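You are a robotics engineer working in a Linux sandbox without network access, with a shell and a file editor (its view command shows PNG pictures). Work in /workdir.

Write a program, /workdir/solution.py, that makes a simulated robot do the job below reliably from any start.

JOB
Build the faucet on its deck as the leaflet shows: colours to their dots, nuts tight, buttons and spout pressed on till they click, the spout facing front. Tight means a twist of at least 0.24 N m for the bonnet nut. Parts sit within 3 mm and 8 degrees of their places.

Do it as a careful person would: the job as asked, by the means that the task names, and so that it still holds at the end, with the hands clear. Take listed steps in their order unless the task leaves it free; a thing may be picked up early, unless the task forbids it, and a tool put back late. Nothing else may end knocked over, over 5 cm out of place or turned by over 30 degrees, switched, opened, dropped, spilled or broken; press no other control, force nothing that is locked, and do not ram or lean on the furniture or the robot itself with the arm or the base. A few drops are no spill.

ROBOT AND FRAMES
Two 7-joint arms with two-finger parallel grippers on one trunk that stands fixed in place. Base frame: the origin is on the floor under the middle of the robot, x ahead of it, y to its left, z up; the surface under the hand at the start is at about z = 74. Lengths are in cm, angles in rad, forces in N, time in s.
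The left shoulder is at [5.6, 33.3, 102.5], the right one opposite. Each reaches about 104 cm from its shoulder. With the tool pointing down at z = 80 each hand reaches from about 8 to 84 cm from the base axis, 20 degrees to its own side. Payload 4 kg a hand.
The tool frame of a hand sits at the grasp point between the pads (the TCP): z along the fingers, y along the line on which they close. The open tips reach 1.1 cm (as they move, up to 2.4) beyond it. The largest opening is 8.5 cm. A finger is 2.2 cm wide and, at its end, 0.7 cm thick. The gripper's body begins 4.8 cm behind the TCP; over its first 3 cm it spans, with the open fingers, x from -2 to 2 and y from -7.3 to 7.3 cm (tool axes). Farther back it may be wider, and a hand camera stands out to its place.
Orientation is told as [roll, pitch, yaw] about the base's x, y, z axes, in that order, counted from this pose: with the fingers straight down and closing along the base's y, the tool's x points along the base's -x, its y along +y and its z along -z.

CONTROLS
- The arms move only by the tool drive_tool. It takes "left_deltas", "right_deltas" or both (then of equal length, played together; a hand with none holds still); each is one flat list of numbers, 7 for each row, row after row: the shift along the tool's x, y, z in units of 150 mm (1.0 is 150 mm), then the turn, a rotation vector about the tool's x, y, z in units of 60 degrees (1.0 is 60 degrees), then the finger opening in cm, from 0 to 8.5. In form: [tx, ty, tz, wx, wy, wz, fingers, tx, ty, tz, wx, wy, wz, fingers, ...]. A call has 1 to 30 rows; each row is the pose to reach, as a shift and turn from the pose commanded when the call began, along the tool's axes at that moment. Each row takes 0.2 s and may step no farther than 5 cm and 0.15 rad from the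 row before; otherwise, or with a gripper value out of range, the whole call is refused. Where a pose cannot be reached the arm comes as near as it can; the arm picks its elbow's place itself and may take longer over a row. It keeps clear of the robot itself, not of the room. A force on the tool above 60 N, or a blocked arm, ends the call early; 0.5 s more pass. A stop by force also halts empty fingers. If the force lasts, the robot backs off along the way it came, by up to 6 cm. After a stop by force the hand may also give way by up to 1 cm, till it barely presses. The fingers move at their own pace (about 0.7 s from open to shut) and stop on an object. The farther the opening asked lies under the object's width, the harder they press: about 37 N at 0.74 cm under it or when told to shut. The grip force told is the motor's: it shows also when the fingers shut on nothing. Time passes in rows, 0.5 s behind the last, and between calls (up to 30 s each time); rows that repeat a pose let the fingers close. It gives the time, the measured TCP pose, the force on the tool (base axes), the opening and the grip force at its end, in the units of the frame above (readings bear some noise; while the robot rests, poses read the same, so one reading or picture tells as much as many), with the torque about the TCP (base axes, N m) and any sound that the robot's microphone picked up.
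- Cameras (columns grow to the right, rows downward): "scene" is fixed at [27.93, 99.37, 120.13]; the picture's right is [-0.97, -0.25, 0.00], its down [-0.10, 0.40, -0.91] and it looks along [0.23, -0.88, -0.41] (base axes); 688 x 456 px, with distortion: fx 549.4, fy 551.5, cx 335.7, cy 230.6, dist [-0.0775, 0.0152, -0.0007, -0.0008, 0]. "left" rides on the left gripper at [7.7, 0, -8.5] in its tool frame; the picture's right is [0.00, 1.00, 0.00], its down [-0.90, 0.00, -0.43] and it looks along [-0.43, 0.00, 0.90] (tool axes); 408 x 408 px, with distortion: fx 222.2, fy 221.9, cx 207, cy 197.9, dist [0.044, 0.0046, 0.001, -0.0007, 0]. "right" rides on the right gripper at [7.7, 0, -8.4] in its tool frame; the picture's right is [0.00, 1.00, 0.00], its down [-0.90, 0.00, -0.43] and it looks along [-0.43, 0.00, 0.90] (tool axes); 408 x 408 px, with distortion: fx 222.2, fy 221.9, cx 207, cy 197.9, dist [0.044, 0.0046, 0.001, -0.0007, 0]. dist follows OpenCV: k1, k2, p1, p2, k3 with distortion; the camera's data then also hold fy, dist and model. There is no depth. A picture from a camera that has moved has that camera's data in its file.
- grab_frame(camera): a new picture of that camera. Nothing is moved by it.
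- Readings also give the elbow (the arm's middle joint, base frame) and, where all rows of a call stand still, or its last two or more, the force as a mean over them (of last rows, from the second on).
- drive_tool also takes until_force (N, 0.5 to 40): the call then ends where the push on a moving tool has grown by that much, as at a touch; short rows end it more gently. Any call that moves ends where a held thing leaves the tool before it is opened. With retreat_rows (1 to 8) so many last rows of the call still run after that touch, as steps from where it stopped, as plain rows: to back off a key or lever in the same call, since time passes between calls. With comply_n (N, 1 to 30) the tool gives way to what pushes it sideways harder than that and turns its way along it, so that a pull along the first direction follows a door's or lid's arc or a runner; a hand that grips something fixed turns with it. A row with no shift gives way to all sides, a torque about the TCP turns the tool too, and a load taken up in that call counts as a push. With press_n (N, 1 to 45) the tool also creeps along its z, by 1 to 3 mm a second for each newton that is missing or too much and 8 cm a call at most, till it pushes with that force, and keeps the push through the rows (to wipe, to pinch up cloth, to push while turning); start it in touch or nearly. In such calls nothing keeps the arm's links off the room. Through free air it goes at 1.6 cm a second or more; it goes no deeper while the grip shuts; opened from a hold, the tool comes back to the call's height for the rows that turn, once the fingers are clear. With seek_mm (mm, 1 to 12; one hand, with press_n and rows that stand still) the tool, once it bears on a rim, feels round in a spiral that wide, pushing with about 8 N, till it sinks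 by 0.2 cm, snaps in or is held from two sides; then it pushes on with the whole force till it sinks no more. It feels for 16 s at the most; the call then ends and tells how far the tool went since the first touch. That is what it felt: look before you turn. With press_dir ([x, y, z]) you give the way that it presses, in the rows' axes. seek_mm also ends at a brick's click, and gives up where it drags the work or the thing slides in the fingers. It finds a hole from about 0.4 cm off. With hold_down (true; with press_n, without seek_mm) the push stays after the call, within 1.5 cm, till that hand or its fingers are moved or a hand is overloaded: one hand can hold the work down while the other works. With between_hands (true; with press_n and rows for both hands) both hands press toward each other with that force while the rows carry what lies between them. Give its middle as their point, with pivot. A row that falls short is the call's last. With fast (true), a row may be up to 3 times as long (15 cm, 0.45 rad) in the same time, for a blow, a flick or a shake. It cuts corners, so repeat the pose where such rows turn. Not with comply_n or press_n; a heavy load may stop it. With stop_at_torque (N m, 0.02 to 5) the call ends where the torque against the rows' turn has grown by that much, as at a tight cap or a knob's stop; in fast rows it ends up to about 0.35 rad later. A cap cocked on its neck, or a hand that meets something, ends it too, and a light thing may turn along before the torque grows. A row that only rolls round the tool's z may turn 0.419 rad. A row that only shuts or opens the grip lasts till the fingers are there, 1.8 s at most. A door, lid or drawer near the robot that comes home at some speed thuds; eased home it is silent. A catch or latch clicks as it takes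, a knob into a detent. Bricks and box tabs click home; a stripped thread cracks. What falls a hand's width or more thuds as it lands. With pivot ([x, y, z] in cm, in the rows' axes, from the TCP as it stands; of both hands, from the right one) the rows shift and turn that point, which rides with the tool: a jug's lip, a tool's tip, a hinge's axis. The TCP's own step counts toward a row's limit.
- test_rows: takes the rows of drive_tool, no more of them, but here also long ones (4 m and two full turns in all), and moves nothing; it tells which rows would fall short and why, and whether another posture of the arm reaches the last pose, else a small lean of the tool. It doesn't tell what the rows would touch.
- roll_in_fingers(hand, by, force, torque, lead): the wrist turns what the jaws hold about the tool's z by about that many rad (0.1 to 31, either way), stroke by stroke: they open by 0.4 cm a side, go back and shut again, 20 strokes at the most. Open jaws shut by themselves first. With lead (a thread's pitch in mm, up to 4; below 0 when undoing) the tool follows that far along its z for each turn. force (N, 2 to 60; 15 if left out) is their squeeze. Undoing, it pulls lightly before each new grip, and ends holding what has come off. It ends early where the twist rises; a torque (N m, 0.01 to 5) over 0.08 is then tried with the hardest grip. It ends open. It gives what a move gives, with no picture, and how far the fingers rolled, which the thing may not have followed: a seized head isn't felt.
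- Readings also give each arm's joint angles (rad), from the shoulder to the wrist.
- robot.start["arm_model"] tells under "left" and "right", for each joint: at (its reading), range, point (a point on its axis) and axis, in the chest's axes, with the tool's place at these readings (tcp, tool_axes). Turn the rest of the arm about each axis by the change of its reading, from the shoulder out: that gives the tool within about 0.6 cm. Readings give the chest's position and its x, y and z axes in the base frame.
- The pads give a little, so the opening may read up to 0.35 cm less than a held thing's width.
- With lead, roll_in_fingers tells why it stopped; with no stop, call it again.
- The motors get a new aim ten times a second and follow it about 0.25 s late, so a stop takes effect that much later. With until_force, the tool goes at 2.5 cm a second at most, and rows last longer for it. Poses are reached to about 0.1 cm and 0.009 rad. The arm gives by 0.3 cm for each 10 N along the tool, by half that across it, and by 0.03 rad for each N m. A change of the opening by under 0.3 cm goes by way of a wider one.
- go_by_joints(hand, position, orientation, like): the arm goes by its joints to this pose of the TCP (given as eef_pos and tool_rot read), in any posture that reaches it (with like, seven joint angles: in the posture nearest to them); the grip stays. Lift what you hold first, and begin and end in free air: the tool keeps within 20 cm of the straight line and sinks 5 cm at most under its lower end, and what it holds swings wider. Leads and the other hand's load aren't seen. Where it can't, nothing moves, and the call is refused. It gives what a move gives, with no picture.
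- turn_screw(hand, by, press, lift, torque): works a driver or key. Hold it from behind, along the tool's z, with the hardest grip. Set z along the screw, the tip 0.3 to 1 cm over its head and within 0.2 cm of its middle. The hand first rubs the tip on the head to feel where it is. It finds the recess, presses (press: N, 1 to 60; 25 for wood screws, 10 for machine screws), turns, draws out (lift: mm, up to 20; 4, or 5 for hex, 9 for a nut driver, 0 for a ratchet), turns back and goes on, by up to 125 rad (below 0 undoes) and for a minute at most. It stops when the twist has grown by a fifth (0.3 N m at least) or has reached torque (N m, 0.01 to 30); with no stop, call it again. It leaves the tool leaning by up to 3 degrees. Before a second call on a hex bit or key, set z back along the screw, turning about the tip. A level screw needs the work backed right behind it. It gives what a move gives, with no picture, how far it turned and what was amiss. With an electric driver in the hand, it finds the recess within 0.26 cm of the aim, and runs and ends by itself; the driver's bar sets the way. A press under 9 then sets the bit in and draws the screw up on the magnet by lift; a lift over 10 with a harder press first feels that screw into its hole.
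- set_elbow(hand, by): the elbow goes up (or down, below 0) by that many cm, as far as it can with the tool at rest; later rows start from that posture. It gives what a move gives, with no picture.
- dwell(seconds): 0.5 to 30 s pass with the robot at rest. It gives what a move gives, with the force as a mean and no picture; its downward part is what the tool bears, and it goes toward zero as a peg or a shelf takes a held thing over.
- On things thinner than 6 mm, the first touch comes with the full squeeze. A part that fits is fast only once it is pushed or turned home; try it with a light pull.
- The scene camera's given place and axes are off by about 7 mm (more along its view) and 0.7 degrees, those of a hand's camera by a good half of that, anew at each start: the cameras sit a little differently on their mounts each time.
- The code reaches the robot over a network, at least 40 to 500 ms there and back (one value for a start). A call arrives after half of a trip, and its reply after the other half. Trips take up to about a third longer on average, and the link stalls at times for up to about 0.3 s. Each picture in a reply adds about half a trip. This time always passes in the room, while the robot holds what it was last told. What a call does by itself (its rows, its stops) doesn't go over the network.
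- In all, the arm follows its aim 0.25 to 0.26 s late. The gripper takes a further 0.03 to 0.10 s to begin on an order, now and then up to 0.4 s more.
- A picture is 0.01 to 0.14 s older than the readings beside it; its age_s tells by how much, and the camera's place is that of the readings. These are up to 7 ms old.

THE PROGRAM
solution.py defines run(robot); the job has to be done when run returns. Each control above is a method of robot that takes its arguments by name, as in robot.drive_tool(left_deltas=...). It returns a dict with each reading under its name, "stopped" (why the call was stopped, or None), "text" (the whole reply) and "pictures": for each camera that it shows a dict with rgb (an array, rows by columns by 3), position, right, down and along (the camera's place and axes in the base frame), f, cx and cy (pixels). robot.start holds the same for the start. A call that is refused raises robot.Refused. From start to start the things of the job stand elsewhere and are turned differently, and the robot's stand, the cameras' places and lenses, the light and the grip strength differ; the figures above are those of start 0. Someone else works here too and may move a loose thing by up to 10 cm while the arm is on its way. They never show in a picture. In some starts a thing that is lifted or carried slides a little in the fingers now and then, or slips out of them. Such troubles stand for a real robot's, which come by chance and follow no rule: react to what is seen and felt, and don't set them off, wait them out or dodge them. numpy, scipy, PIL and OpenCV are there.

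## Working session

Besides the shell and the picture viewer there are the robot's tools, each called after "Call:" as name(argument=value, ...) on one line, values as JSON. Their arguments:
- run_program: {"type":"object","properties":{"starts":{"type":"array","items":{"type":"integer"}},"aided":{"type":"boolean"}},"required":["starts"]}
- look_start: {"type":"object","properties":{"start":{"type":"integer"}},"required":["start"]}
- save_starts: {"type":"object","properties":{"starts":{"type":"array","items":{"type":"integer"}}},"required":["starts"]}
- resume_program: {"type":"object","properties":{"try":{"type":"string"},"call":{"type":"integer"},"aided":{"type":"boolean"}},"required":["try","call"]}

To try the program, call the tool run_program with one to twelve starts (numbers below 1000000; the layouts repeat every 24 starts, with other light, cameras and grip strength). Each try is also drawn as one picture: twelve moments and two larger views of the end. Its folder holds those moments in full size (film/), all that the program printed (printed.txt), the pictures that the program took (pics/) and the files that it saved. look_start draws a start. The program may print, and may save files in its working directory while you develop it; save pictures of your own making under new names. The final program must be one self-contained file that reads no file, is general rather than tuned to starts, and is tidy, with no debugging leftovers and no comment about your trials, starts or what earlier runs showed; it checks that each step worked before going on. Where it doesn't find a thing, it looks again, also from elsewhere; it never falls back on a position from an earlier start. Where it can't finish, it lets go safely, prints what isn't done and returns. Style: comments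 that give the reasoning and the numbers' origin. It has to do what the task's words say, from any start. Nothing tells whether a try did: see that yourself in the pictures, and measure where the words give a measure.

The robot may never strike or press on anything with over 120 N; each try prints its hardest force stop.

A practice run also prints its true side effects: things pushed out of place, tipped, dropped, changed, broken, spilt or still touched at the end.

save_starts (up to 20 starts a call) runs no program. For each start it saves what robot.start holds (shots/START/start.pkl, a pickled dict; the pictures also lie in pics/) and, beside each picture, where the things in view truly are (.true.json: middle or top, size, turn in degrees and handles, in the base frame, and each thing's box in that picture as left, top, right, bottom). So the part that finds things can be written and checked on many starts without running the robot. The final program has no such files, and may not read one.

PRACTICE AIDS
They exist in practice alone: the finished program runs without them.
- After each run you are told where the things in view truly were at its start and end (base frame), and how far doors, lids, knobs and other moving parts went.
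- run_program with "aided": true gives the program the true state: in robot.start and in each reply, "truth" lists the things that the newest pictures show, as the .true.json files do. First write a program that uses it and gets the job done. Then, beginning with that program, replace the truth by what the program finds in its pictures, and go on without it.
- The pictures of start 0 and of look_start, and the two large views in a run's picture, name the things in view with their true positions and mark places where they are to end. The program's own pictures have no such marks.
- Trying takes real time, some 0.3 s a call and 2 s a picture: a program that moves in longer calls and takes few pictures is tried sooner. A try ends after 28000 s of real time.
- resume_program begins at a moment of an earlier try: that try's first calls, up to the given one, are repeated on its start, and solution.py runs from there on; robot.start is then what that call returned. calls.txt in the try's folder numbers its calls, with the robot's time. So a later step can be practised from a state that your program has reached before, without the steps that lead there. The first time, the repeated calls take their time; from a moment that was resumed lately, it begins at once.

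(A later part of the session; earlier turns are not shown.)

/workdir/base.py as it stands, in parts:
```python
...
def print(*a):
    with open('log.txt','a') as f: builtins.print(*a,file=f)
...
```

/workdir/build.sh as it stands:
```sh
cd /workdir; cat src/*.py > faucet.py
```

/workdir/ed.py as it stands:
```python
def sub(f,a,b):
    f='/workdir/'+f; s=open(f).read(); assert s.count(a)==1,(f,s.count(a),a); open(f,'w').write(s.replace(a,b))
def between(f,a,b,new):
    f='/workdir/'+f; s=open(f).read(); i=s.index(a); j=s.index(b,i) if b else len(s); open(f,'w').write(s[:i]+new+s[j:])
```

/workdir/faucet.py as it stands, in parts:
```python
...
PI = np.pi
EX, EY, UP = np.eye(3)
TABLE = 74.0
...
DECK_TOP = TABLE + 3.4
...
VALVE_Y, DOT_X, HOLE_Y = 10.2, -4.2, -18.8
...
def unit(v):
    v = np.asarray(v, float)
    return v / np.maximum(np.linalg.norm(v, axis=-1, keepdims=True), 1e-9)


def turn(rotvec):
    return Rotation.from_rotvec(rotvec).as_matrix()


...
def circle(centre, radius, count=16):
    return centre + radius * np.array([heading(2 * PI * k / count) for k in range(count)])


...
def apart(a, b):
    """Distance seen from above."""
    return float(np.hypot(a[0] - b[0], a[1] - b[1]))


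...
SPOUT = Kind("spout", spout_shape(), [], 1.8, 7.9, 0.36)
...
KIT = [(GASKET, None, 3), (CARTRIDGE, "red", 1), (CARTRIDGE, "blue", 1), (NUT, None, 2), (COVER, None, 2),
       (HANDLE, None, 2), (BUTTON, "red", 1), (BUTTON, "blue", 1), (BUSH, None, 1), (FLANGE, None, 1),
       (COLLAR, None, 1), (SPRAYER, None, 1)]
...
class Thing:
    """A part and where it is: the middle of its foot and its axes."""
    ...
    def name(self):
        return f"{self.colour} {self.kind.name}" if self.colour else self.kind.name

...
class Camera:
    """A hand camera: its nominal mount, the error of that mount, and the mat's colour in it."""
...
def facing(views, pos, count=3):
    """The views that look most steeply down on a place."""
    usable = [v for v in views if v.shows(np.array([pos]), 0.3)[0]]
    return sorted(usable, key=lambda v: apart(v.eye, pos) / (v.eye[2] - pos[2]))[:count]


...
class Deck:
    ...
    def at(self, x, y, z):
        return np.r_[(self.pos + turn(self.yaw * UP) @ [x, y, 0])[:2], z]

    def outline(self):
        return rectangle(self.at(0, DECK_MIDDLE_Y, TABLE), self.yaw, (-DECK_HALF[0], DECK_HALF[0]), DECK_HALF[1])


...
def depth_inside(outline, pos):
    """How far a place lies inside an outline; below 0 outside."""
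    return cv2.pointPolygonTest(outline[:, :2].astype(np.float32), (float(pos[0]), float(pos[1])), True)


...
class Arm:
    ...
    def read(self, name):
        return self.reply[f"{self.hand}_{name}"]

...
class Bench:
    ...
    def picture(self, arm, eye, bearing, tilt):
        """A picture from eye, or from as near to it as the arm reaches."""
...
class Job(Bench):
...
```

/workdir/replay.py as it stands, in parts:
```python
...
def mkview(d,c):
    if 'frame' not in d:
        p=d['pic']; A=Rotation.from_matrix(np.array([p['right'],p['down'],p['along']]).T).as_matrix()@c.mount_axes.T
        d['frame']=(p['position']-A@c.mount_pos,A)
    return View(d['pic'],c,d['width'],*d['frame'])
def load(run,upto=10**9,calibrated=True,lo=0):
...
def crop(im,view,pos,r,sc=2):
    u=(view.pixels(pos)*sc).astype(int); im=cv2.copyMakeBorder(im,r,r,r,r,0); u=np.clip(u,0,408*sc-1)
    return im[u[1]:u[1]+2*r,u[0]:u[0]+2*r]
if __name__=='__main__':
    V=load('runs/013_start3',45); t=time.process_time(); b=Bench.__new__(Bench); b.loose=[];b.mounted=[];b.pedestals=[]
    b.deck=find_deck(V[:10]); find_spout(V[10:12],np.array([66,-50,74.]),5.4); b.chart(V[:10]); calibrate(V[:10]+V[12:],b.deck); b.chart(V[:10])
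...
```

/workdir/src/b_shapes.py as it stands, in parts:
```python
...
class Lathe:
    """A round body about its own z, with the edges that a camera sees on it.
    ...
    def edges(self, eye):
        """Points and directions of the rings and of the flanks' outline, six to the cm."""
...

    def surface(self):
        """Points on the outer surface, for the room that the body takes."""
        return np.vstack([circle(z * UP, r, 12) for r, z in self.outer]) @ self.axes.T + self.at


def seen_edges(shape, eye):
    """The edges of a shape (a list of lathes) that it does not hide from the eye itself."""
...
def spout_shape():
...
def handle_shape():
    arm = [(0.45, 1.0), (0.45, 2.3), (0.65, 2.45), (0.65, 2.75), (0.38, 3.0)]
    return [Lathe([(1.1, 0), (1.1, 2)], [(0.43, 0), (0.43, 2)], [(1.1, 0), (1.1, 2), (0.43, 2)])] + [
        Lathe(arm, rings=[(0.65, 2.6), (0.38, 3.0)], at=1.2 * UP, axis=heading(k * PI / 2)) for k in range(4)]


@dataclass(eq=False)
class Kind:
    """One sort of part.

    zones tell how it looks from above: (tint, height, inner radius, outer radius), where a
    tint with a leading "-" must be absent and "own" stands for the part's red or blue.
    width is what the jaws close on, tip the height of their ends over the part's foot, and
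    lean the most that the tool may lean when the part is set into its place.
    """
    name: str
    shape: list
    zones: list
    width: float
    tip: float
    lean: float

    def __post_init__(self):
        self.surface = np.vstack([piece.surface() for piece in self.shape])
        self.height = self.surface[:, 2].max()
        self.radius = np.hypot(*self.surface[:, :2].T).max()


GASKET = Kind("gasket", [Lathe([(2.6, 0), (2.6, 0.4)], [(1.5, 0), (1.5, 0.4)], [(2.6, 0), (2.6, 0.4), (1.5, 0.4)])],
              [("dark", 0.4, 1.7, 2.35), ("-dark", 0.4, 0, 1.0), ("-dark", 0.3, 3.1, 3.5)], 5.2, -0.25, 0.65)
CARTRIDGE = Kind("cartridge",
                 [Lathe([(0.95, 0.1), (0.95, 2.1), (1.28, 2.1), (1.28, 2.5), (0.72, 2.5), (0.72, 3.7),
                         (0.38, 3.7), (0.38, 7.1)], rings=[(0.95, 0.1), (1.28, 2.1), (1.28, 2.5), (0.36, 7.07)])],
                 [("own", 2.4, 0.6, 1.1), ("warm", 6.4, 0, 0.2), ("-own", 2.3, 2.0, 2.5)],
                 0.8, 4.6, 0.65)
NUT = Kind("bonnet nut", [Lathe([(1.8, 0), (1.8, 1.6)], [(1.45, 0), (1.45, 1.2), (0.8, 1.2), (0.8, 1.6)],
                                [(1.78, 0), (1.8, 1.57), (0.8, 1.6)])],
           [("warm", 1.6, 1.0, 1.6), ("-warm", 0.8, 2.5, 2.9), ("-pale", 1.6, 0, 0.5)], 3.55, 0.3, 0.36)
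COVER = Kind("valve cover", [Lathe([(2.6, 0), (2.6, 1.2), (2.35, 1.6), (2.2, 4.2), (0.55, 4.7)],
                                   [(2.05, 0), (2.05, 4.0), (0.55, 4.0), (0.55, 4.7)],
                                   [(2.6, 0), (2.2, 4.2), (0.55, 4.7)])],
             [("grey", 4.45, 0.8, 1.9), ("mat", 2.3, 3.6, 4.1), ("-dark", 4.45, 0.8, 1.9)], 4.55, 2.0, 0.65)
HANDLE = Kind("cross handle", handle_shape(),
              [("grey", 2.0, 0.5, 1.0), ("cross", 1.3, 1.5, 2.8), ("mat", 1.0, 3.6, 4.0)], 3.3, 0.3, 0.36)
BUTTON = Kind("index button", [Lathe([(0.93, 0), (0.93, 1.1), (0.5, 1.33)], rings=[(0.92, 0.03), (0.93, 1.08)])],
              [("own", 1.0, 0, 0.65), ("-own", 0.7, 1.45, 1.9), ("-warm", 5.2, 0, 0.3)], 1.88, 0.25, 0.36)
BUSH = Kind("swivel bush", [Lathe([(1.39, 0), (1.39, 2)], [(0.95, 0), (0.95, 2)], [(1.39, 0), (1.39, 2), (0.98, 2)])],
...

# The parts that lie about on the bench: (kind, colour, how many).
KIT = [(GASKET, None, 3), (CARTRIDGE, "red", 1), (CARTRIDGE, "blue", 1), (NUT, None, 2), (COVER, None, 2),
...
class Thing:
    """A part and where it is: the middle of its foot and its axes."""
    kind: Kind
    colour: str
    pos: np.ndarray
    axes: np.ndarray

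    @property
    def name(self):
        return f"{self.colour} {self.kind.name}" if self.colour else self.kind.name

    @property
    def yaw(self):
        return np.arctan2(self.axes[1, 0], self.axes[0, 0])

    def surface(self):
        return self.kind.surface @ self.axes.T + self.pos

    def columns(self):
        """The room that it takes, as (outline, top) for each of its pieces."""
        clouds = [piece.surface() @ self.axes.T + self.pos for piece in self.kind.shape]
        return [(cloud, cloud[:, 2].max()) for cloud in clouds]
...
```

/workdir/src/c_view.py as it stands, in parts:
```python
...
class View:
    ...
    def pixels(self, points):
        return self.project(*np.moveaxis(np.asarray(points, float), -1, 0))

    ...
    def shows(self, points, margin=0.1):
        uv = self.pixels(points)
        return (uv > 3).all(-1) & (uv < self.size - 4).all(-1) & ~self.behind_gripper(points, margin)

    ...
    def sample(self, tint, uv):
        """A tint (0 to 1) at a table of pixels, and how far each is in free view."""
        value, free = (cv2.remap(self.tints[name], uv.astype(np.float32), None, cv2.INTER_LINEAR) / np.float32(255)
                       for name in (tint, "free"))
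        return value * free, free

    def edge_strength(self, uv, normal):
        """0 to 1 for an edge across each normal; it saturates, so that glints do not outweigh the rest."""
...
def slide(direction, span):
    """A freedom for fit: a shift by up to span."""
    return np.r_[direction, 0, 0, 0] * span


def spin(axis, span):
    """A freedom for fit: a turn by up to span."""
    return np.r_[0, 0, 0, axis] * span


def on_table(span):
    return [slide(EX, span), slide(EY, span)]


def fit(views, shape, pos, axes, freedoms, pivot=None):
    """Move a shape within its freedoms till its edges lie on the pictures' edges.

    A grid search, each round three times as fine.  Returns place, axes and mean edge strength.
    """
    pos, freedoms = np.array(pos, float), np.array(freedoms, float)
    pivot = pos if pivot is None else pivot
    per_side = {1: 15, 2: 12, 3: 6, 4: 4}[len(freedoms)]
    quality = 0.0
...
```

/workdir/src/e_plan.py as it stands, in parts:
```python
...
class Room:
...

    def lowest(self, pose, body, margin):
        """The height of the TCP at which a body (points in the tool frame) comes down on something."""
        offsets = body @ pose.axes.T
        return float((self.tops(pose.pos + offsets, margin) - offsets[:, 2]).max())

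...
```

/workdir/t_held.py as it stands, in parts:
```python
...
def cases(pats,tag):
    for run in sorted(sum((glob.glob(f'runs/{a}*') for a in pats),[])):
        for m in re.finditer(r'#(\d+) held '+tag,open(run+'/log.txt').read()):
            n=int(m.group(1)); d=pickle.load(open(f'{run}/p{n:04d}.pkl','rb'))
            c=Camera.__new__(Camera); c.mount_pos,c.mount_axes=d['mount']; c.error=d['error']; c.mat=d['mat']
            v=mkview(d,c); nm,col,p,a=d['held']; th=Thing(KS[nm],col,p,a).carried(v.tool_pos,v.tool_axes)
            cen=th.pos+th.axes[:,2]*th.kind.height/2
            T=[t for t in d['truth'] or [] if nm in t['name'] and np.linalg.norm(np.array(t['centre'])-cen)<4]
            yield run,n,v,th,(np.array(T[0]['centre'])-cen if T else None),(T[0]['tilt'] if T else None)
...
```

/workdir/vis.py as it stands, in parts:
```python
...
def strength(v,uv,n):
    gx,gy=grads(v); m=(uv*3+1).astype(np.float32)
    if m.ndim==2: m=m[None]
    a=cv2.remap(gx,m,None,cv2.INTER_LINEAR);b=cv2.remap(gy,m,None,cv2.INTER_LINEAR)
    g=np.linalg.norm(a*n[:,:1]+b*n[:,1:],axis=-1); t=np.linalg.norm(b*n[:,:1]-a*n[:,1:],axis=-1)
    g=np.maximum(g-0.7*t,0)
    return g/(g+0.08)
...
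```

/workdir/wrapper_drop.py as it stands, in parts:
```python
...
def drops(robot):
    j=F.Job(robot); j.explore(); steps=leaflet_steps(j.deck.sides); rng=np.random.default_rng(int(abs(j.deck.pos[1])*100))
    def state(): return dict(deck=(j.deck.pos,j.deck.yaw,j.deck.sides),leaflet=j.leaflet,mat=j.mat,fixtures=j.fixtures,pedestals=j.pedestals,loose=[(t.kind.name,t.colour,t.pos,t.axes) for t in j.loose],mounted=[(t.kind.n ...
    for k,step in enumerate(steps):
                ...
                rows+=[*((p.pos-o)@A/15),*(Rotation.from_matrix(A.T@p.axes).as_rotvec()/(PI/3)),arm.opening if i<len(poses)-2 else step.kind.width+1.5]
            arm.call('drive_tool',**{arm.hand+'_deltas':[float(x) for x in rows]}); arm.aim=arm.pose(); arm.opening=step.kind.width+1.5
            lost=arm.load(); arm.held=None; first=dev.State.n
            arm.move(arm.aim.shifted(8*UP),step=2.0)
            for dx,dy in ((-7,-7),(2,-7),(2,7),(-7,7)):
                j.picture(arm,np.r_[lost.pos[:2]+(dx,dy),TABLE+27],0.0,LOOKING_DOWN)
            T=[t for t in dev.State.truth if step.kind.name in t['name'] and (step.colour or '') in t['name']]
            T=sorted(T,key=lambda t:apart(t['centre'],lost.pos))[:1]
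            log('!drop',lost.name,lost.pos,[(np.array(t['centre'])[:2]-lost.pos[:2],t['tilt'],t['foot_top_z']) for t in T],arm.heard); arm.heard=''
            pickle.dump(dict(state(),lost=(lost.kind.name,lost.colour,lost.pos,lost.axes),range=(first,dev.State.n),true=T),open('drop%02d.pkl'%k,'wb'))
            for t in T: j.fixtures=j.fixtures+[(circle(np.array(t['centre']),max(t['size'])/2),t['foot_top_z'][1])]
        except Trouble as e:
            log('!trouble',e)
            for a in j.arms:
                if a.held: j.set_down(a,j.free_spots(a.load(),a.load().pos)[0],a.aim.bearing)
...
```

```bash
cd /workdir && python3 summ.py 012 013 015 019 | grep -E "^==|sight|did not close" | awk '/^==/{h=$2; next}{print h,$0}' | sed 's/runs\///' | cut -c1-130 | grep -v "spout 2.5" | head -70
```

```text
012_start0 596.1 #201 sight red index button 2.5 0.61 [ 1.13 -0.87  0.  ] 0.0
012_start19 983.4 #347 sight sprayer collar 2.5 0.23 [ 0.04 -0.06  0.  ] 0.12
013_start4 1083.0 #337 sight sprayer collar 2.5 0.29 [-0.06 -0.09  0.  ] 0.0
013_start4 1106.2 #349 PRINT side sprayer at the sprayer hole: the part is not in sight
013_start4 1160.2 #371 PRINT side sprayer at the sprayer hole: the part is not in sight
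013_start4 1212.3 #393 PRINT side sprayer at the sprayer hole: the part is not in sight
013_start6 358.9 #92 PRINT red cartridge at the left valve: the part is not in sight
015_start25 780.6 #280 PRINT cross handle at the right valve: the jaws did not close on the cross handle
015_start25 791.6 #286 PRINT cross handle at the right valve: the jaws did not close on the cross handle
015_start25 802.7 #292 PRINT cross handle at the right valve: the jaws did not close on the cross handle
015_start26 766.9 #240 PRINT valve cover at the right valve: the part is not in sight
015_start26 912.6 #305 PRINT cross handle at the right valve: the jaws did not close on the cross handle
015_start26 924.4 #311 PRINT cross handle at the right valve: the jaws did not close on the cross handle
015_start26 936.4 #317 PRINT cross handle at the right valve: the jaws did not close on the cross handle
015_start29 344.0 #146 PRINT bonnet nut at the left valve: the jaws did not close on the bonnet nut
015_start29 350.8 #148 sight bonnet nut 2.5 0.05 [-1.53  2.71  0.  ] 0.0
015_start29 350.8 #148 sight bonnet nut 12 0.7 [-1.83  5.09  0.  ] 0.0
015_start29 896.4 #296 PRINT cross handle at the right valve: the jaws did not close on the cross handle
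015_start29 911.3 #303 PRINT cross handle at the right valve: the jaws did not close on the cross handle
015_start29 924.9 #309 PRINT cross handle at the right valve: the jaws did not close on the cross handle
015_start32 784.7 #278 PRINT blue index button at the right valve: the jaws did not close on the blue index button
015_start32 787.6 #280 sight blue index button 2.5 0 None None
015_start32 787.6 #280 sight blue index button 12 0.57 [-0.87 -5.89  0.  ] 0.0
015_start32 927.4 #353 sight sprayer collar 2.5 0.29 [-0.12  0.06  0.  ] 0.0
015_start34 927.2 #357 sight sprayer collar 2.5 0.26 [-0.07  0.01  0.  ] 0.0
015_start36 737.6 #269 PRINT cross handle at the right valve: the jaws did not close on the cross handle
015_start36 750.0 #276 PRINT cross handle at the right valve: the jaws did not close on the cross handle
015_start36 761.1 #282 PRINT cross handle at the right valve: the jaws did not close on the cross handle
015_start36 857.0 #331 PRINT swivel bush at the middle post: the jaws did not close on the swivel bush
015_start36 860.0 #333 sight swivel bush 2.5 0 None None
015_start36 860.0 #333 sight swivel bush 12 0.8 [ 4.37 -3.33  0.  ] 0.0
015_start36 1017.7 #406 sight sprayer collar 2.5 0.22 [-0.53 -1.13  0.  ] -2.01
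015_start36 1130.2 #450 sight side sprayer 2.5 0.49 [-0.42 -0.17  0.  ] -0.35
015_start36 1196.6 #473 sight side sprayer 2.5 0.09 [-1.41  1.14  0.  ] -0.15
015_start36 1196.6 #473 sight side sprayer 12 0.14 [-3.31  1.11  0.  ] -0.15
015_start36 1196.6 #473 PRINT side sprayer at the sprayer hole: the part is not in sight
015_start44 977.7 #355 sight sprayer collar 2.5 0.22 [-0.01 -0.04  0.  ] 0.0
019_start13 533.3 #258 !trouble the jaws did not close on the cross handle
019_start13 615.4 #301 sight spout flange 2.5 0.29 [-0.02  0.05  0.  ] 0.0
019_start16 630.8 #332 sight side sprayer 2.5 0.11 [ 1.78 -0.01  0.  ] 0.0
019_start16 630.8 #332 sight side sprayer 12 0.14 [7.86 6.7  0.  ] 0.0
019_start16 630.8 #332 !trouble the part is not in sight
019_start17 510.5 #266 sight sprayer collar 2.5 0.43 [ 1.89 -1.82  0.  ] 0.0
019_start17 526.2 #276 !trouble the jaws did not close on the sprayer collar
019_start18 414.7 #172 !trouble the jaws did not close on the valve cover
019_start18 538.4 #229 sight valve cover 2.5 0 None None
019_start18 538.4 #229 sight valve cover 12 0.4 [8.48 3.81 0.  ] 0.0
019_start21 631.6 #289 sight side sprayer 2.5 0.03 [-1.17  2.3   0.  ] 0.0
019_start21 631.6 #289 sight side sprayer 12 0.1 [-3.33 10.67  0.  ] 0.0
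019_start21 631.6 #289 !trouble the part is not in sight
```

```bash
cd /workdir && cat > t_stray.py <<'EOF'
from replay import *
KS={k.name:k for k in [k for k,c,n in KIT]+[SPOUT]}
def th_(t): return Thing(KS[t[0]],*t[1:])
def case(f):
    D=pickle.load(open(f,'rb')); run=f.rsplit('/',1)[0]; V=[]
    for n in range(D['range'][0],D['range'][1]+1):
        try: d=pickle.load(open(f'{run}/p{n:04d}.pkl','rb'))
        except FileNotFoundError: continue
        c=Camera.__new__(Camera); c.mount_pos,c.mount_axes=d['mount']; c.error=d['error']; c.mat=d['mat']
        v=mkview(d,c); v.truth=d['truth']; V.append(v)
    b=Job.__new__(Job); b.deck=Deck(*D['deck']); b.leaflet,b.mat,b.fixtures,b.pedestals=D['leaflet'],D['mat'],D['fixtures'],D['pedestals']
    b.loose=[th_(t) for t in D['loose']]; b.mounted=[th_(t) for t in D['mounted']]; lost=th_(D['lost'])
    T=[t for v in V for t in v.truth if lost.name.replace('red ','').replace('blue ','') in t['name'] and (lost.colour or '') in t['name'] and not(lost.kind is SPOUT and 'flange' in t['name'])]
    T=[t for t in T if all(apart(t['centre'],o.pos)>0.7 or o.kind is not lost.kind for o in b.loose+b.mounted)]
    T=sorted(T,key=lambda t:apart(t['centre'],lost.pos))
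    return b,V,lost,(T[0] if T else None)
FILES=sorted(glob.glob('runs/019*/drop*.pkl'))
if __name__=='__main__':
    ims=[]
    for i,f in enumerate(FILES):
        b,V,lost,T=case(f)
        if T is None: print(i,f,lost.name,'no truth'); continue
        if T['tilt']<3 and T['foot_top_z'][0]<74.2: continue
        c=np.array(T['centre']); v=facing(V,c,1)
        if not v: print(i,'unseen'); continue
        im=crop(cv2.resize(v[0].rgb[:,:,::-1].copy(),None,fx=2,fy=2,interpolation=cv2.INTER_CUBIC),v[0],c,85).copy()
        cv2.putText(im,f"{i} {lost.kind.name.split()[-1]} {T['tilt']}",(2,12),0,0.45,(0,255,255)); ims.append(im)
    ims+=[0*ims[0]]*(-len(ims)%9)
    cv2.imwrite('v/a.png',np.vstack([np.hstack(ims[k:k+9]) for k in range(0,len(ims),9)]))
EOF
python3 t_stray.py
```

```text
2 unseen
9 runs/019_start13/drop12.pkl blue index button no truth
12 runs/019_start13/drop15.pkl spout no truth
25 runs/019_start15/drop12.pkl blue index button no truth
26 runs/019_start15/drop15.pkl spout no truth
39 runs/019_start16/drop12.pkl blue index button no truth
40 runs/019_start16/drop15.pkl spout no truth
50 runs/019_start17/drop12.pkl blue index button no truth
51 runs/019_start17/drop15.pkl spout no truth
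61 runs/019_start18/drop12.pkl blue index button no truth
64 runs/019_start18/drop15.pkl spout no truth
69 runs/019_start21/drop04.pkl bonnet nut no truth
72 runs/019_start21/drop12.pkl blue index button no truth
75 runs/019_start21/drop15.pkl spout no truth
```

View /workdir/v/a.png

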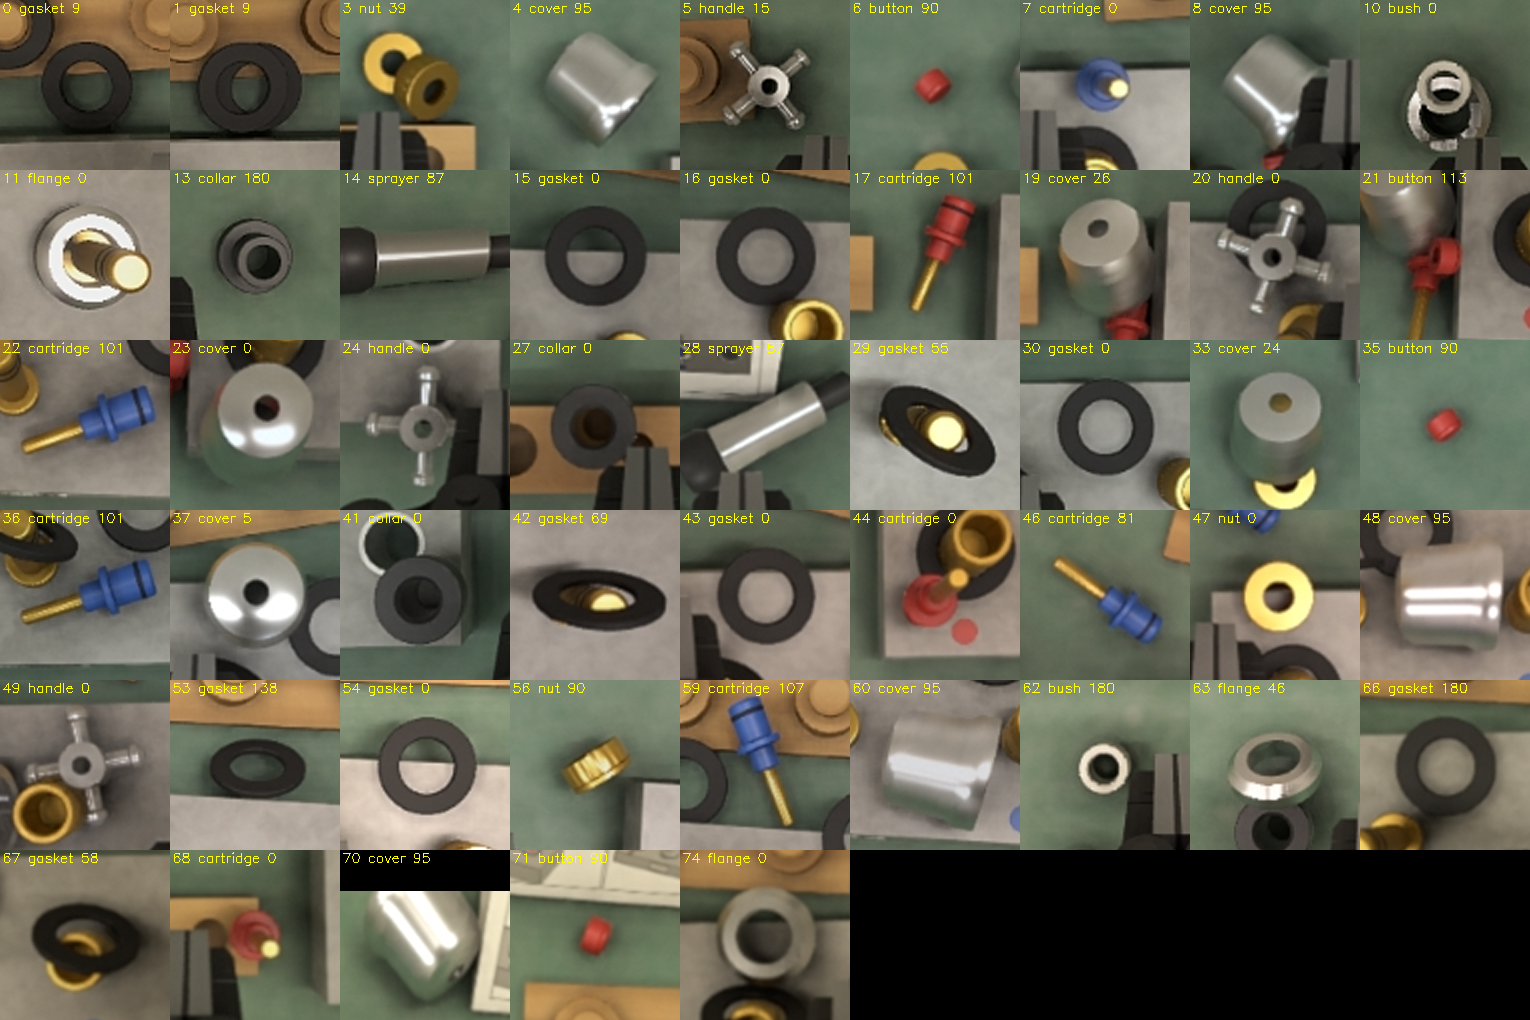

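```bash
cd /workdir && python3 - <<'EOF'
from ed import *
sub('src/b_shapes.py','''    def surface(self):
        """Points on the outer surface, for the room that the body takes."""
        return np.vstack([circle(z * UP, r, 12) for r, z in self.outer]) @ self.axes.T + self.at
''','''    def surface(self, scale=1.0):
        """Points on the outer surface, for the room that the body takes."""
        return np.vstack([circle(z * UP, scale * r, 12) for r, z in self.outer]) @ self.axes.T + self.at
''')
between('src/b_shapes.py','@dataclass(eq=False)\nclass Kind','# The parts that lie about','''@dataclass(eq=False)
class Kind:
    """One sort of part.

    tint is its main colour class.  zones tell how it looks from above when it stands: (tint,
    height, inner radius, outer radius), where a tint with a leading "-" must be absent and
    "own" stands for the part's red or blue.  width is what the jaws close on, tip the height
    of their ends over the part's foot, and lean the most that the tool may lean when the part
    is set into its place.
    """
    name: str
    shape: list
    tint: str
    zones: list
    width: float
    tip: float
    lean: float

    def __post_init__(self):
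        self.surface = np.vstack([piece.surface() for piece in self.shape])
        self.height = self.surface[:, 2].max()
        self.radius = np.hypot(*self.surface[:, :2].T).max()
        self.middle = (self.surface.min(0) + self.surface.max(0)) / 2


GASKET = Kind(
    "gasket", [Lathe([(2.6, 0), (2.6, 0.4)], [(1.5, 0), (1.5, 0.4)], [(2.6, 0), (2.6, 0.4), (1.5, 0.4)])],
    "dark", [("dark", 0.4, 1.7, 2.35), ("-dark", 0.4, 0, 1.0), ("-dark", 0.3, 3.1, 3.5)],
    width=5.2, tip=-0.25, lean=0.65)
CARTRIDGE = Kind(
    "cartridge", [Lathe([(0.95, 0.1), (0.95, 2.1), (1.28, 2.1), (1.28, 2.5), (0.72, 2.5), (0.72, 3.7), (0.38, 3.7),
                         (0.38, 7.1)], rings=[(0.95, 0.1), (1.28, 2.1), (1.28, 2.5), (0.36, 7.07)])],
    "own", [("own", 2.4, 0.6, 1.1), ("warm", 6.4, 0, 0.2), ("-own", 2.3, 2.0, 2.5)],
    width=0.8, tip=4.6, lean=0.65)
NUT = Kind(
    "bonnet nut", [Lathe([(1.8, 0), (1.8, 1.6)], [(1.45, 0), (1.45, 1.2), (0.8, 1.2), (0.8, 1.6)],
                         [(1.78, 0), (1.8, 1.57), (0.8, 1.6), (1.45, 0)])],
    "warm", [("warm", 1.6, 1.0, 1.6), ("-warm", 0.8, 2.5, 2.9), ("-pale", 1.6, 0, 0.5)],
    width=3.55, tip=0.3, lean=0.36)
COVER = Kind(
    "valve cover", [Lathe([(2.6, 0), (2.6, 1.2), (2.35, 1.6), (2.2, 4.2), (0.55, 4.7)],
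                          [(2.05, 0), (2.05, 4.0), (0.55, 4.0), (0.55, 4.7)], [(2.6, 0), (2.2, 4.2), (0.55, 4.7)])],
    "grey", [("grey", 4.45, 0.8, 1.9), ("mat", 2.3, 3.6, 4.1), ("-dark", 4.45, 0.8, 1.9)],
    width=4.55, tip=2.0, lean=0.65)
HANDLE = Kind(
    "cross handle", handle_shape(),
    "grey", [("grey", 2.0, 0.5, 1.0), ("cross", 1.3, 1.5, 2.8), ("mat", 1.0, 3.6, 4.0)],
    width=3.3, tip=0.3, lean=0.36)
BUTTON = Kind(
    "index button", [Lathe([(0.93, 0), (0.93, 1.1), (0.5, 1.33)], [(0.43, 0), (0.43, 0.9), (0, 0.9)],
                           [(0.92, 0.03), (0.93, 1.08), (0.43, 0)])],
    "own", [("own", 1.0, 0, 0.65), ("-own", 0.7, 1.45, 1.9), ("-warm", 5.2, 0, 0.3)],
    width=1.88, tip=0.25, lean=0.36)
BUSH = Kind(
    "swivel bush", [Lathe([(1.39, 0), (1.39, 2)], [(0.95, 0), (0.95, 2)], [(1.39, 0), (1.39, 2), (0.98, 2)])],
    "grey", [("white", 2.0, 1.0, 1.3), ("-white", 2.0, 0, 0.5), ("mat", 1.0, 2.1, 2.7)],
    width=2.75, tip=0.4, lean=0.65)
FLANGE = Kind(
    "spout flange", [Lathe([(2.6, 0), (2.6, 0.85), (2.1, 1.4)], [(1.5, 0), (1.5, 1.4)],
                           [(2.6, 0), (2.6, 0.85), (2.1, 1.4), (1.5, 1.4)])],
    "grey", [("grey", 1.25, 1.65, 2.35), ("mat", 0.7, 0, 0.8), ("mat", 0.5, 3.1, 3.6)],
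    width=5.18, tip=0.17, lean=0.36)
SPOUT = Kind("spout", spout_shape(), "grey", [], width=1.8, tip=7.9, lean=0.36)
COLLAR = Kind(
    "sprayer collar", [Lathe([(1.35, 0), (1.35, 1.8), (2.1, 1.8), (2.1, 3)], [(0.95, 0), (0.95, 2.6), (1.2, 3)],
                             [(1.35, 0), (2.1, 1.8), (2.1, 3), (0.95, 2.6)])],
    "dark", [("-mat", 3.0, 1.2, 1.9), ("dark", 2.8, 0.8, 1.9), ("mat", 2.3, 2.8, 3.3)],
    width=4.15, tip=1.95, lean=0.36)
SPRAYER = Kind(
    "side sprayer", [Lathe([(0.85, 0), (0.85, 2.2), (1.28, 2.2), (1.4, 8.5), (1.5, 8.6), (1.75, 9.3), (1.75, 10.3),
                            (1.4, 10.8)], rings=[(0.85, 0), (1.28, 2.2), (1.5, 8.6), (1.75, 9.3), (1.75, 10.3)])],
    "grey", [("grey", 10.6, 0, 1.2), ("dark", 10.0, 1.3, 1.6), ("-black", 10.8, 0, 0.5), ("-dark", 9.7, 2.4, 2.9)],
    width=3.45, tip=8.2, lean=0.65)
REVERSIBLE = (GASKET, BUSH)   # the same either way up

''')
sub('src/b_shapes.py','''    def surface(self):
        return self.kind.surface @ self.axes.T + self.pos
''','''    @property
    def middle(self):
        return self.pos + self.axes @ self.kind.middle

    def surface(self):
        return self.kind.surface @ self.axes.T + self.pos
''')
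between('src/c_view.py','def fit(views',None,'''def search_rounds(count):
    """The rounds of a search over count freedoms: (moves as shares of their spans, span left for the next)."""
    if count > 4:   # a full grid would be too large
        moves = np.random.default_rng(0).normal(0, 0.5, (6, 400, count))
        return [(np.vstack([np.zeros(count), some]), 0.6) for some in moves]
    return [(np.array(list(itertools.product(np.linspace(-1, 1, 2 * n + 1), repeat=count))), 1.3 / n)
            for n in ((15, 12, 6, 4)[count - 1], 3, 3, 3)]


def edges_in_view(view, shape, pos, axes):
    """A shape's edge points that a picture shows, their pixels, and the edges' normals in the picture."""
    points, along = seen_edges(shape, (view.eye - pos) @ axes)
    points, along = points @ axes.T + pos, along @ axes.T
    free = view.shows(points)
    uv = view.pixels(points[free])
    tangent = unit(view.pixels(points[free] + 0.01 * along[free]) - uv)
    return points[free], uv, np.c_[-tangent[:, 1], tangent[:, 0]]


def fit(views, shape, pos, axes, freedoms, pivot=None):
    """Move a shape within its freedoms till its edges lie on the pictures' edges.

    Returns place, axes and mean edge strength.
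    """
    pos, freedoms = np.array(pos, float), np.array(freedoms, float)
    pivot = pos if pivot is None else pivot
    quality = 0.0
    for grid, shrink in search_rounds(len(freedoms)):
        total, count = np.zeros(len(grid)), 0
        for view in views:
            points, uv, normal = edges_in_view(view, shape, pos, axes)
            if len(points) < 8:
                continue
            flows = np.array([view.pixels(points + 0.1 * (f[:3] + np.cross(f[3:], points - pivot))) - uv
                              for f in freedoms]) / 0.1
            for k in range(0, len(grid), 700):
                moved = (uv + np.einsum("gf,fpc->gpc", grid[k:k + 700], flows)).astype(np.float32)
                total[k:k + 700] += view.edge_strength(moved, normal).sum(1)
            count += len(points)
        if not count:
            break
        best = np.argmax(total - 1e-6 * (grid ** 2).sum(1))
        move, quality = grid[best] @ freedoms, total[best] / count
        pos, pivot = turn(move[3:]) @ (pos - pivot) + pivot + move[:3], pivot + move[:3]
        axes = turn(move[3:]) @ axes
        freedoms = freedoms * shrink
    return pos, axes, quality


''')
open('src/d_find2.py','w').write('''

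# A part that has fallen may lie in any attitude, on anything.

def attitudes(kind):
    """Axes that a fallen part may have, about 0.26 rad apart."""
    tips = np.linspace(0, PI, 13)
    spins = [0.0]
    if kind in REVERSIBLE:
        tips = tips[:7]
    elif kind is HANDLE:
        tips, spins = tips[[0, 1, 2, 3, 11, 12]], np.arange(6) * PI / 12
    elif kind is SPOUT:
        tips, spins = tips[5:8], np.r_[PI / 2 + np.arange(-1, 2) * 0.3, -PI / 2 + np.arange(-1, 2) * 0.3]
    return [turn(way * UP) @ turn(tip * EY) @ turn(about * UP) for tip in tips for about in spins
            for way in np.linspace(0, 2 * PI, max(1, round(24 * np.sin(tip))), endpoint=False)]


def colour_share(views, thing, shifts):
    """How much of a part shows its colour, for each of some shifts of it."""
    body = np.vstack([piece.surface(0.8) for piece in thing.kind.shape])
    points = body[::len(body) // 25 + 1] @ thing.axes.T + thing.pos + shifts[:, None]
    tint = thing.kind.tint.replace("own", thing.colour or "")
    total, seen = np.sum([view.sample(tint, view.pixels(points)) for view in views], 0).sum(2)
    return total / np.maximum(seen, points.shape[1])


def scan(views, thing, shifts):
    """The best of some shifts of a part, by its colour and its edges: (score, part)."""
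    share = colour_share(views, thing, shifts)
    shifts, share = shifts[share > 0.3], share[share > 0.3]
    total, count = np.zeros(len(shifts)), 0
    for view in views if len(shifts) else []:
        points, _, normal = edges_in_view(view, thing.kind.shape, thing.pos + shifts.mean(0), thing.axes)
        few = slice(0, None, len(points) // 50 + 1)
        if len(points) >= 8:
            moved = view.pixels(points[few] + (shifts - shifts.mean(0))[:, None]).astype(np.float32)
            total, count = total + view.edge_strength(moved, normal[few]).sum(1), count + moved.shape[1]
    if not count:
        return 0.0, thing
    score = np.sqrt(share) * total / count
    return score.max(), replace(thing, pos=thing.pos + shifts[np.argmax(score)])


def measure_freely(views, thing, span):
    """Fit a part in all its freedoms.  Returns (score, part)."""
    about = thing.axes.T if len(thing.kind.shape) > 1 else thing.axes.T[:2]
    size = np.linalg.norm(thing.kind.surface - thing.kind.middle, axis=1).max()
    freedoms = on_table(span) + [slide(UP, 1.5 * span)] + [spin(axis, min(2 * span / size, 0.3)) for axis in about]
    pos, axes, quality = fit(views, thing.kind.shape, thing.pos, thing.axes, freedoms, thing.middle)
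    found = replace(thing, pos=pos, axes=axes)
    return quality * np.sqrt(colour_share(views, found, np.zeros((1, 3)))[0]), found


def find_fallen(views, part, room, places, sites):
    """Where a part lies and how: on the room's tops at one of the places, or caught on one of the sites.

    Returns the likeliest as (score, part).
    """
    offers, tiles = [], np.floor(places[:, :2] / 6)
    groups = [places[(tiles == tile).all(1)] for tile in np.unique(tiles, axis=0)]
    caught = np.array(list(itertools.product(*2 * [np.arange(-1.2, 1.3, 0.3)], np.arange(0, 7, 0.5))))
    for group in groups + [site + caught for site in sites]:
        near = facing(views, group.mean(0))
        for axes in attitudes(part.kind) if len(near) > 1 else []:
            thing = replace(part, pos=-axes @ part.kind.middle, axes=axes)
            shifts = group.copy()
            if any(group is other for other in groups):
                cloud = thing.surface()[::len(part.kind.surface) // 60 + 1]
                tops = room.tops((group[:, None] + cloud).reshape(-1, 3), 0).reshape(len(group), -1)
                shifts[:, 2] = (tops - cloud[:, 2]).max(1)
            offers.append(scan(near, thing, shifts))
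    best = [measure_freely(facing(views, thing.middle, 4), thing, 0.3)
            for score, thing in sorted(offers, key=lambda offer: -offer[0])[:16] if score > 0]
    return sorted(best, key=lambda offer: -offer[0])
''')
EOF
sh build.sh; ls src; cat > t_stray2.py <<'EOF'
from t_stray import *
import cv2; cv2.setNumThreads(1)
def places(b,V,lost,radius):
    room=b.room(); c=lost.middle
    g=np.array(list(itertools.product(np.arange(-radius,radius,0.25),repeat=2)))
    g=g[np.hypot(*g.T)<radius]; P=np.c_[g+c[:2],np.zeros(len(g))]
    P[:,2]=room.tops(P,0); return P,room
def coloured(V,lost,P):
    tint=lost.kind.tint.replace('own',lost.colour or '')
    ring=np.vstack([circle(z*UP,r,6) for r,z in ((0.3,0.8),(min(lost.kind.radius,2.6)*0.8,0.6),(1.0,2.0))])
    t,s=np.sum([v.sample(tint,v.pixels(P[:,None]+ring)) for v in V],0).sum(2)
    return t/np.maximum(s,len(ring))>0.2
if __name__=='__main__':
  k,m=int(sys.argv[1]),int(sys.argv[2]); sel=[int(x) for x in sys.argv[3:]]
  for i,f in enumerate(FILES):
    if i%m!=k or (sel and i not in sel): continue
    b,V,lost,T=case(f); t0=time.process_time()
    far=T is not None and apart(T['centre'],lost.middle)>11
    if far: lost.pos[:2]=T['centre'][:2]+np.array([3,3])
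    P,room=places(b,V,lost,12); P=P[(P[:,2]<DECK_TOP+0.6)&coloured(V,lost,P)]
    sites=[b.deck.at(0,y,DECK_TOP+1) for y in (VALVE_Y,0,-VALVE_Y) if apart(b.deck.at(0,y,0),lost.middle)<4]
    R=find_fallen(V,lost,room,P,sites)
    if not R: print(i,lost.name,'nothing'); continue
    s,th=R[0]; tilt=np.degrees(np.arccos(th.axes[2,2]))
    other=[r for r in R if apart(r[1].middle,th.middle)>1.5]; flip=[r for r in R if apart(r[1].middle,th.middle)<1.5 and r[1].axes[:,2]@th.axes[:,2]<0]
    print(i,lost.kind.name.split()[-1],'%.2f'%s,'other %.2f flip %.2f'%(other[0][0] if other else 0,flip[0][0] if flip else 0),'err',T and th.middle-T['centre'],'tilt %d/%s'%(tilt,T and T['tilt']),'far' if far else '','%ds'%(time.process_time()-t0),flush=True)
    pickle.dump([(s,t.pos,t.axes) for s,t in R],open(f'/tmp/stray{i}.pkl','wb'))
EOF
(OMP_NUM_THREADS=1 timeout 560 python3 t_stray2.py 0 2 > /tmp/s0.txt 2>&1 & OMP_NUM_THREADS=1 timeout 560 python3 t_stray2.py 1 2 > /tmp/s1.txt 2>&1; wait); sort -n /tmp/s0.txt /tmp/s1.txt
```

```text
a_head.py
b_shapes.py
c_view.py
d_find.py
d_find2.py
e_plan.py
f_arm.py
g_bench.py
h_job.py
0 gasket 0.69 other 0.57 flip 0.00 err [3.56 4.19 1.01] tilt 1/9  7s
1 gasket 0.47 other 0.34 flip 0.00 err [-0.09  1.03  0.3 ] tilt 6/9  7s
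2 red cartridge nothing
3 nut 0.59 other 0.00 flip 0.44 err [ 0.02  0.03 -0.04] tilt 37/39  17s
4 cover 0.39 other 0.33 flip 0.20 err [-12.23 -13.05   3.46] tilt 93/95  27s
5 handle 0.40 other 0.30 flip 0.36 err [ 0.03 -0.07 -0.07] tilt 15/15  94s
6 button 0.55 other 0.00 flip 0.49 err [ 0.1   0.21 -0.19] tilt 25/90 far 3s
7 cartridge 0.43 other 0.00 flip 0.31 err [ 0.01  0.01 -0.1 ] tilt 0/0  4s
8 cover 0.36 other 0.20 flip 0.33 err [ 9.97 -6.52  6.71] tilt 94/95 far 17s
9 button 0.42 other 0.00 flip 0.39 err None tilt 173/None  3s
10 bush 0.77 other 0.00 flip 0.00 err [ 0.01  0.02 -0.02] tilt 1/0  11s
11 flange 0.50 other 0.39 flip 0.45 err [-0.04 -0.05  0.05] tilt 1/0  54s
12 spout 0.16 other 0.14 flip 0.00 err None tilt 74/None  32s
13 collar 0.47 other 0.00 flip 0.36 err [ 0.01  0.14 -0.18] tilt 170/180  11s
14 sprayer 0.33 other 0.30 flip 0.23 err [-0.28 -0.   -0.11] tilt 84/87 far 14s
15 gasket 0.65 other 0.61 flip 0.00 err [-0.    0.03 -0.17] tilt 1/0  11s
16 gasket 0.62 other 0.33 flip 0.00 err [-0.01  0.07 -0.14] tilt 1/0  8s
17 cartridge 0.47 other 0.31 flip 0.00 err [-0.03  0.03 -0.08] tilt 101/101  7s
18 nut 0.69 other 0.00 flip 0.50 err [ 0.02  0.03 -0.02] tilt 0/0  18s
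19 cover 0.38 other 0.32 flip 0.00 err [  2.3  -15.65   2.64] tilt 12/26  33s
20 handle 0.50 other 0.00 flip 0.43 err [-0.03 -0.    0.09] tilt 0/0  95s
21 button 0.46 other 0.00 flip 0.46 err [-0.03  0.16  0.15] tilt 153/113  4s
22 cartridge 0.48 other 0.29 flip 0.28 err [-0.02  0.09  0.02] tilt 99/101  8s
23 cover 0.31 other 0.21 flip 0.22 err [ 0.13  0.05 -0.12] tilt 1/0  39s
24 handle 0.39 other 0.00 flip 0.33 err [ 0.05 -0.01 -0.04] tilt 1/0  86s
25 blue index button nothing
27 collar 0.48 other 0.00 flip 0.00 err [ 0.07 -0.01 -0.05] tilt 2/0  13s
29 gasket 0.65 other 0.56 flip 0.00 err [10.52  4.24 -6.52] tilt 1/55  13s
31 cartridge 0.51 other 0.00 flip 0.28 err [-0.03 -0.    0.01] tilt 0/0  4s
33 cover 0.40 other 0.35 flip 0.26 err [-12.66  -5.01   2.81] tilt 92/24  25s
35 button 0.54 other 0.00 flip 0.00 err [ 0.15  0.15 -0.24] tilt 22/90  4s
37 cover 0.41 other 0.30 flip 0.00 err [ 0.08  0.08 -0.14] tilt 4/5  45s
39 button 0.55 other 0.00 flip 0.44 err None tilt 34/None  5s
41 collar 0.43 other 0.00 flip 0.00 err [ 0.12 -0.07  0.  ] tilt 6/0  15s
43 gasket 0.66 other 0.00 flip 0.00 err [ 0.05  0.01 -0.16] tilt 1/0  8s
45 button 0.63 other 0.00 flip 0.00 err [ 0.04 -0.02 -0.03] tilt 5/0  3s
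47 nut 0.68 other 0.00 flip 0.45 err [ 0.01  0.   -0.07] tilt 0/0  22s
```

```bash
cd /workdir && python3 - <<'EOF'
from ed import *
between('src/d_find2.py','def attitudes','def colour_share','''def resting_tips(kind):
    """The angles from upright at which a part rests on level ground: the long sides of its profile's hull."""
    if kind in (HANDLE, SPOUT):
        return np.array([0, PI] if kind is HANDLE else [PI / 2])
    profile = np.vstack([kind.shape[0].outer, kind.shape[0].outer * [-1, 1]]).astype(np.float32)
    hull = cv2.convexHull(profile)[:, 0]
    sides = np.roll(hull, -1, 0) - hull
    return np.array([abs(np.arctan2(dz, dr)) for dr, dz in sides if dz >= 0 and np.hypot(dr, dz) > 0.8])


def attitudes(kind, tips):
    """A part's axes at some angles from upright, in all directions, about 0.26 rad apart."""
    spins = {HANDLE: np.arange(6) * PI / 12, SPOUT: [PI / 2, -PI / 2]}.get(kind, [0.0])
    return [turn(way * UP) @ turn(tip * EY) @ turn(about * UP) for about in spins
            for tip in tips if tip < 1.6 or kind not in REVERSIBLE
            for way in np.linspace(0, 2 * PI, max(1, round(24 * np.sin(tip))), endpoint=False)]


''')
between('src/d_find2.py','def measure_freely',None,'''def measure_fallen(views, thing, level, span=0.3):
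    """Fit a fallen part, on level ground by its place and yaw, else in all its freedoms.  Returns (score, part)."""
    twist = min(2 * span / thing.kind.reach, 0.3)
    freedoms = on_table(span) + [spin(UP, twist)]
    if not level:
        freedoms += [slide(UP, 1.5 * span), spin(EX, twist), spin(EY, twist)]
    pos, axes, quality = fit(views, thing.kind.shape, thing.pos, thing.axes, freedoms, thing.middle)
    found = replace(thing, pos=pos, axes=axes)
    return quality * np.sqrt(colour_share(views, found, np.zeros((1, 3)))[0]), found


def find_fallen(views, part, room, places, sites):
    """How a part may lie, at one of the places or caught on one of the sites: (score, part), the best first."""
    kind, offers = part.kind, []

    def on_ground(spots, axes):
        cloud = (kind.surface[::len(kind.surface) // 60 + 1] - kind.middle) @ axes.T
        tops = room.tops((spots[:, None] + cloud).reshape(-1, 3), 0).reshape(len(spots), -1)
        return np.c_[spots[:, :2], (tops - cloud[:, 2]).max(1)]

    def offer(spots, tips, on_tops=True):
        near = facing(views, spots.mean(0)) if len(spots) else []
        for axes in attitudes(kind, tips) if len(near) > 1 else []:
            middles = on_ground(spots, axes) if on_tops else spots
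            offers.append((*scan(near, replace(part, pos=-axes @ kind.middle, axes=axes), middles), tips is resting))

    resting = resting_tips(kind)
    leaning = np.arange(*{HANDLE: (1, 4), SPOUT: (5, 8)}.get(kind, (1, 12))) * PI / 12
    tiles, level = np.floor(places[:, :2] / 6), room.level(places, kind.reach)
    for tile in np.unique(tiles, axis=0):
        inside = (tiles == tile).all(1)
        offer(places[inside], resting)
        offer(places[inside & ~level], leaning)
    caught = np.array(list(itertools.product(*2 * [np.arange(-1.2, 1.3, 0.3)], np.arange(0, 7, 0.5))))
    for site in sites:
        offer(site + caught, np.r_[0, leaning[:5]], on_tops=False)
    found = []
    for _, thing, rests in sorted(offers, key=lambda o: -o[0] * (1.1 if o[2] else 1))[:16]:
        on_level = rests and room.level(thing.middle[None], 0.5)[0]
        score, thing = measure_fallen(facing(views, thing.middle, 4), thing, on_level)
        found.append((score * (1 if on_level else 0.92), thing))
    return sorted(found, key=lambda o: -o[0])
''')
sub('src/b_shapes.py','''        self.middle = (self.surface.min(0) + self.surface.max(0)) / 2
''','''        self.middle = (self.surface.min(0) + self.surface.max(0)) / 2
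        self.reach = np.linalg.norm(self.surface - self.middle, axis=1).max()
''')
sub('src/e_plan.py','''    def lowest(self''','''    def level(self, points, radius):
        """Whether there is only table, or only deck, within radius of each point."""
        around = np.vstack([circle(0 * UP, r) for r in (0, radius / 2, radius)])
        tops = self.tops((points[:, None] + around).reshape(-1, 3), 0).reshape(len(points), -1)
        return np.isclose(tops, TABLE).all(1) | np.isclose(tops, DECK_TOP).all(1)

    def lowest(self''')
s=open('t_stray2.py').read()
s=s.replace("    if not R:","""    R=[(s*(0.75 if t.kind.tint=='grey' and depth_inside(b.deck.outline(),t.middle)>-1 else 1)*(0.9 if t.axes[2,2]<-0.7 else 1),t) for s,t in R if all(np.linalg.norm(t.middle-o.middle)>1 for o in b.loose+b.mounted)]; R.sort(key=lambda o:-o[0])
    if not R:""")
open('t_stray2.py','w').write(s)
EOF
sh build.sh; python3 -c "
from replay import *
for k in [k for k,c,n in KIT]: print(k.name,np.degrees(resting_tips(k)))"
(OMP_NUM_THREADS=1 timeout 570 python3 t_stray2.py 0 2 > /tmp/s0.txt 2>&1 & OMP_NUM_THREADS=1 timeout 570 python3 t_stray2.py 1 2 > /tmp/s1.txt 2>&1; wait); sort -n /tmp/s0.txt /tmp/s1.txt
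```

```text
gasket [180.   0.]
cartridge [101.07   0.    80.63]
cartridge [101.07   0.    80.63]
bonnet nut [180.   0.  90.]
valve cover [ 97.59 163.14 180.     0.    90.  ]
cross handle [  0. 180.]
index button [180.   0.  90.]
index button [180.   0.  90.]
swivel bush [180.   0.  90.]
spout flange [180.   0.  90.]
sprayer collar [180.     0.    67.38  90.  ]
side sprayer [180.     0.    78.94  86.21  90.  ]
                                                ~~~~~~~~~~^^^^^^^^^^^^^^^^^^^^
                                                ~~~~~~~~~~^^^^^^^^^^^^^^^^^^^^
    R=find_fallen(V,lost,room,P,sites)
    R=find_fallen(V,lost,room,P,sites)
    tiles, level = np.floor(places[:, :2] / 6), room.level(places, kind.reach)
    tiles, level = np.floor(places[:, :2] / 6), room.level(places, kind.reach)
    tops = self.tops((points[:, None] + around).reshape(-1, 3), 0).reshape(len(points), -1)
    tops = self.tops((points[:, None] + around).reshape(-1, 3), 0).reshape(len(points), -1)
  File "/workdir/faucet.py", line 828, in find_fallen
  File "/workdir/faucet.py", line 828, in find_fallen
  File "/workdir/faucet.py", line 920, in level
  File "/workdir/faucet.py", line 920, in level
  File "/workdir/t_stray2.py", line 22, in <module>
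  File "/workdir/t_stray2.py", line 22, in <module>
0 gasket 0.53 other 0.00 flip 0.00 err [ 0.02 -0.03  0.02] tilt 8/9  8s
Traceback (most recent call last):
Traceback (most recent call last):
ValueError: cannot reshape array of size 0 into shape (0,newaxis)
ValueError: cannot reshape array of size 0 into shape (0,newaxis)
1 gasket 0.44 other 0.29 flip 0.00 err [-0.09  1.03  0.33] tilt 6/9  8s
3 nut 0.54 other 0.41 flip 0.36 err [ 0.03  0.02 -0.04] tilt 37/39  18s
5 handle 0.37 other 0.29 flip 0.24 err [ 0.03 -0.06 -0.12] tilt 17/15  61s
7 cartridge 0.42 other 0.00 flip 0.25 err [ 0.01  0.02 -0.1 ] tilt 0/0  4s
9 button 0.36 other 0.00 flip 0.36 err None tilt 179/None  3s
11 flange 0.34 other 0.33 flip 0.00 err [-0.04 -0.05  0.04] tilt 1/0  50s
13 collar 0.40 other 0.00 flip 0.29 err [-0.1   0.03  0.  ] tilt 179/180  6s
15 gasket 0.60 other 0.00 flip 0.00 err [ 0.    0.04 -0.18] tilt 0/0  8s
17 cartridge 0.47 other 0.29 flip 0.00 err [-0.04  0.02 -0.06] tilt 101/101  6s
19 cover 0.27 other 0.20 flip 0.00 err [  1.53 -15.66   2.39] tilt 25/26  36s
21 button 0.42 other 0.00 flip 0.38 err [-0.07  0.12  0.22] tilt 27/113  4s
23 cover 0.21 other 0.17 flip 0.15 err [ 0.13  0.05 -0.12] tilt 1/0  46s
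```

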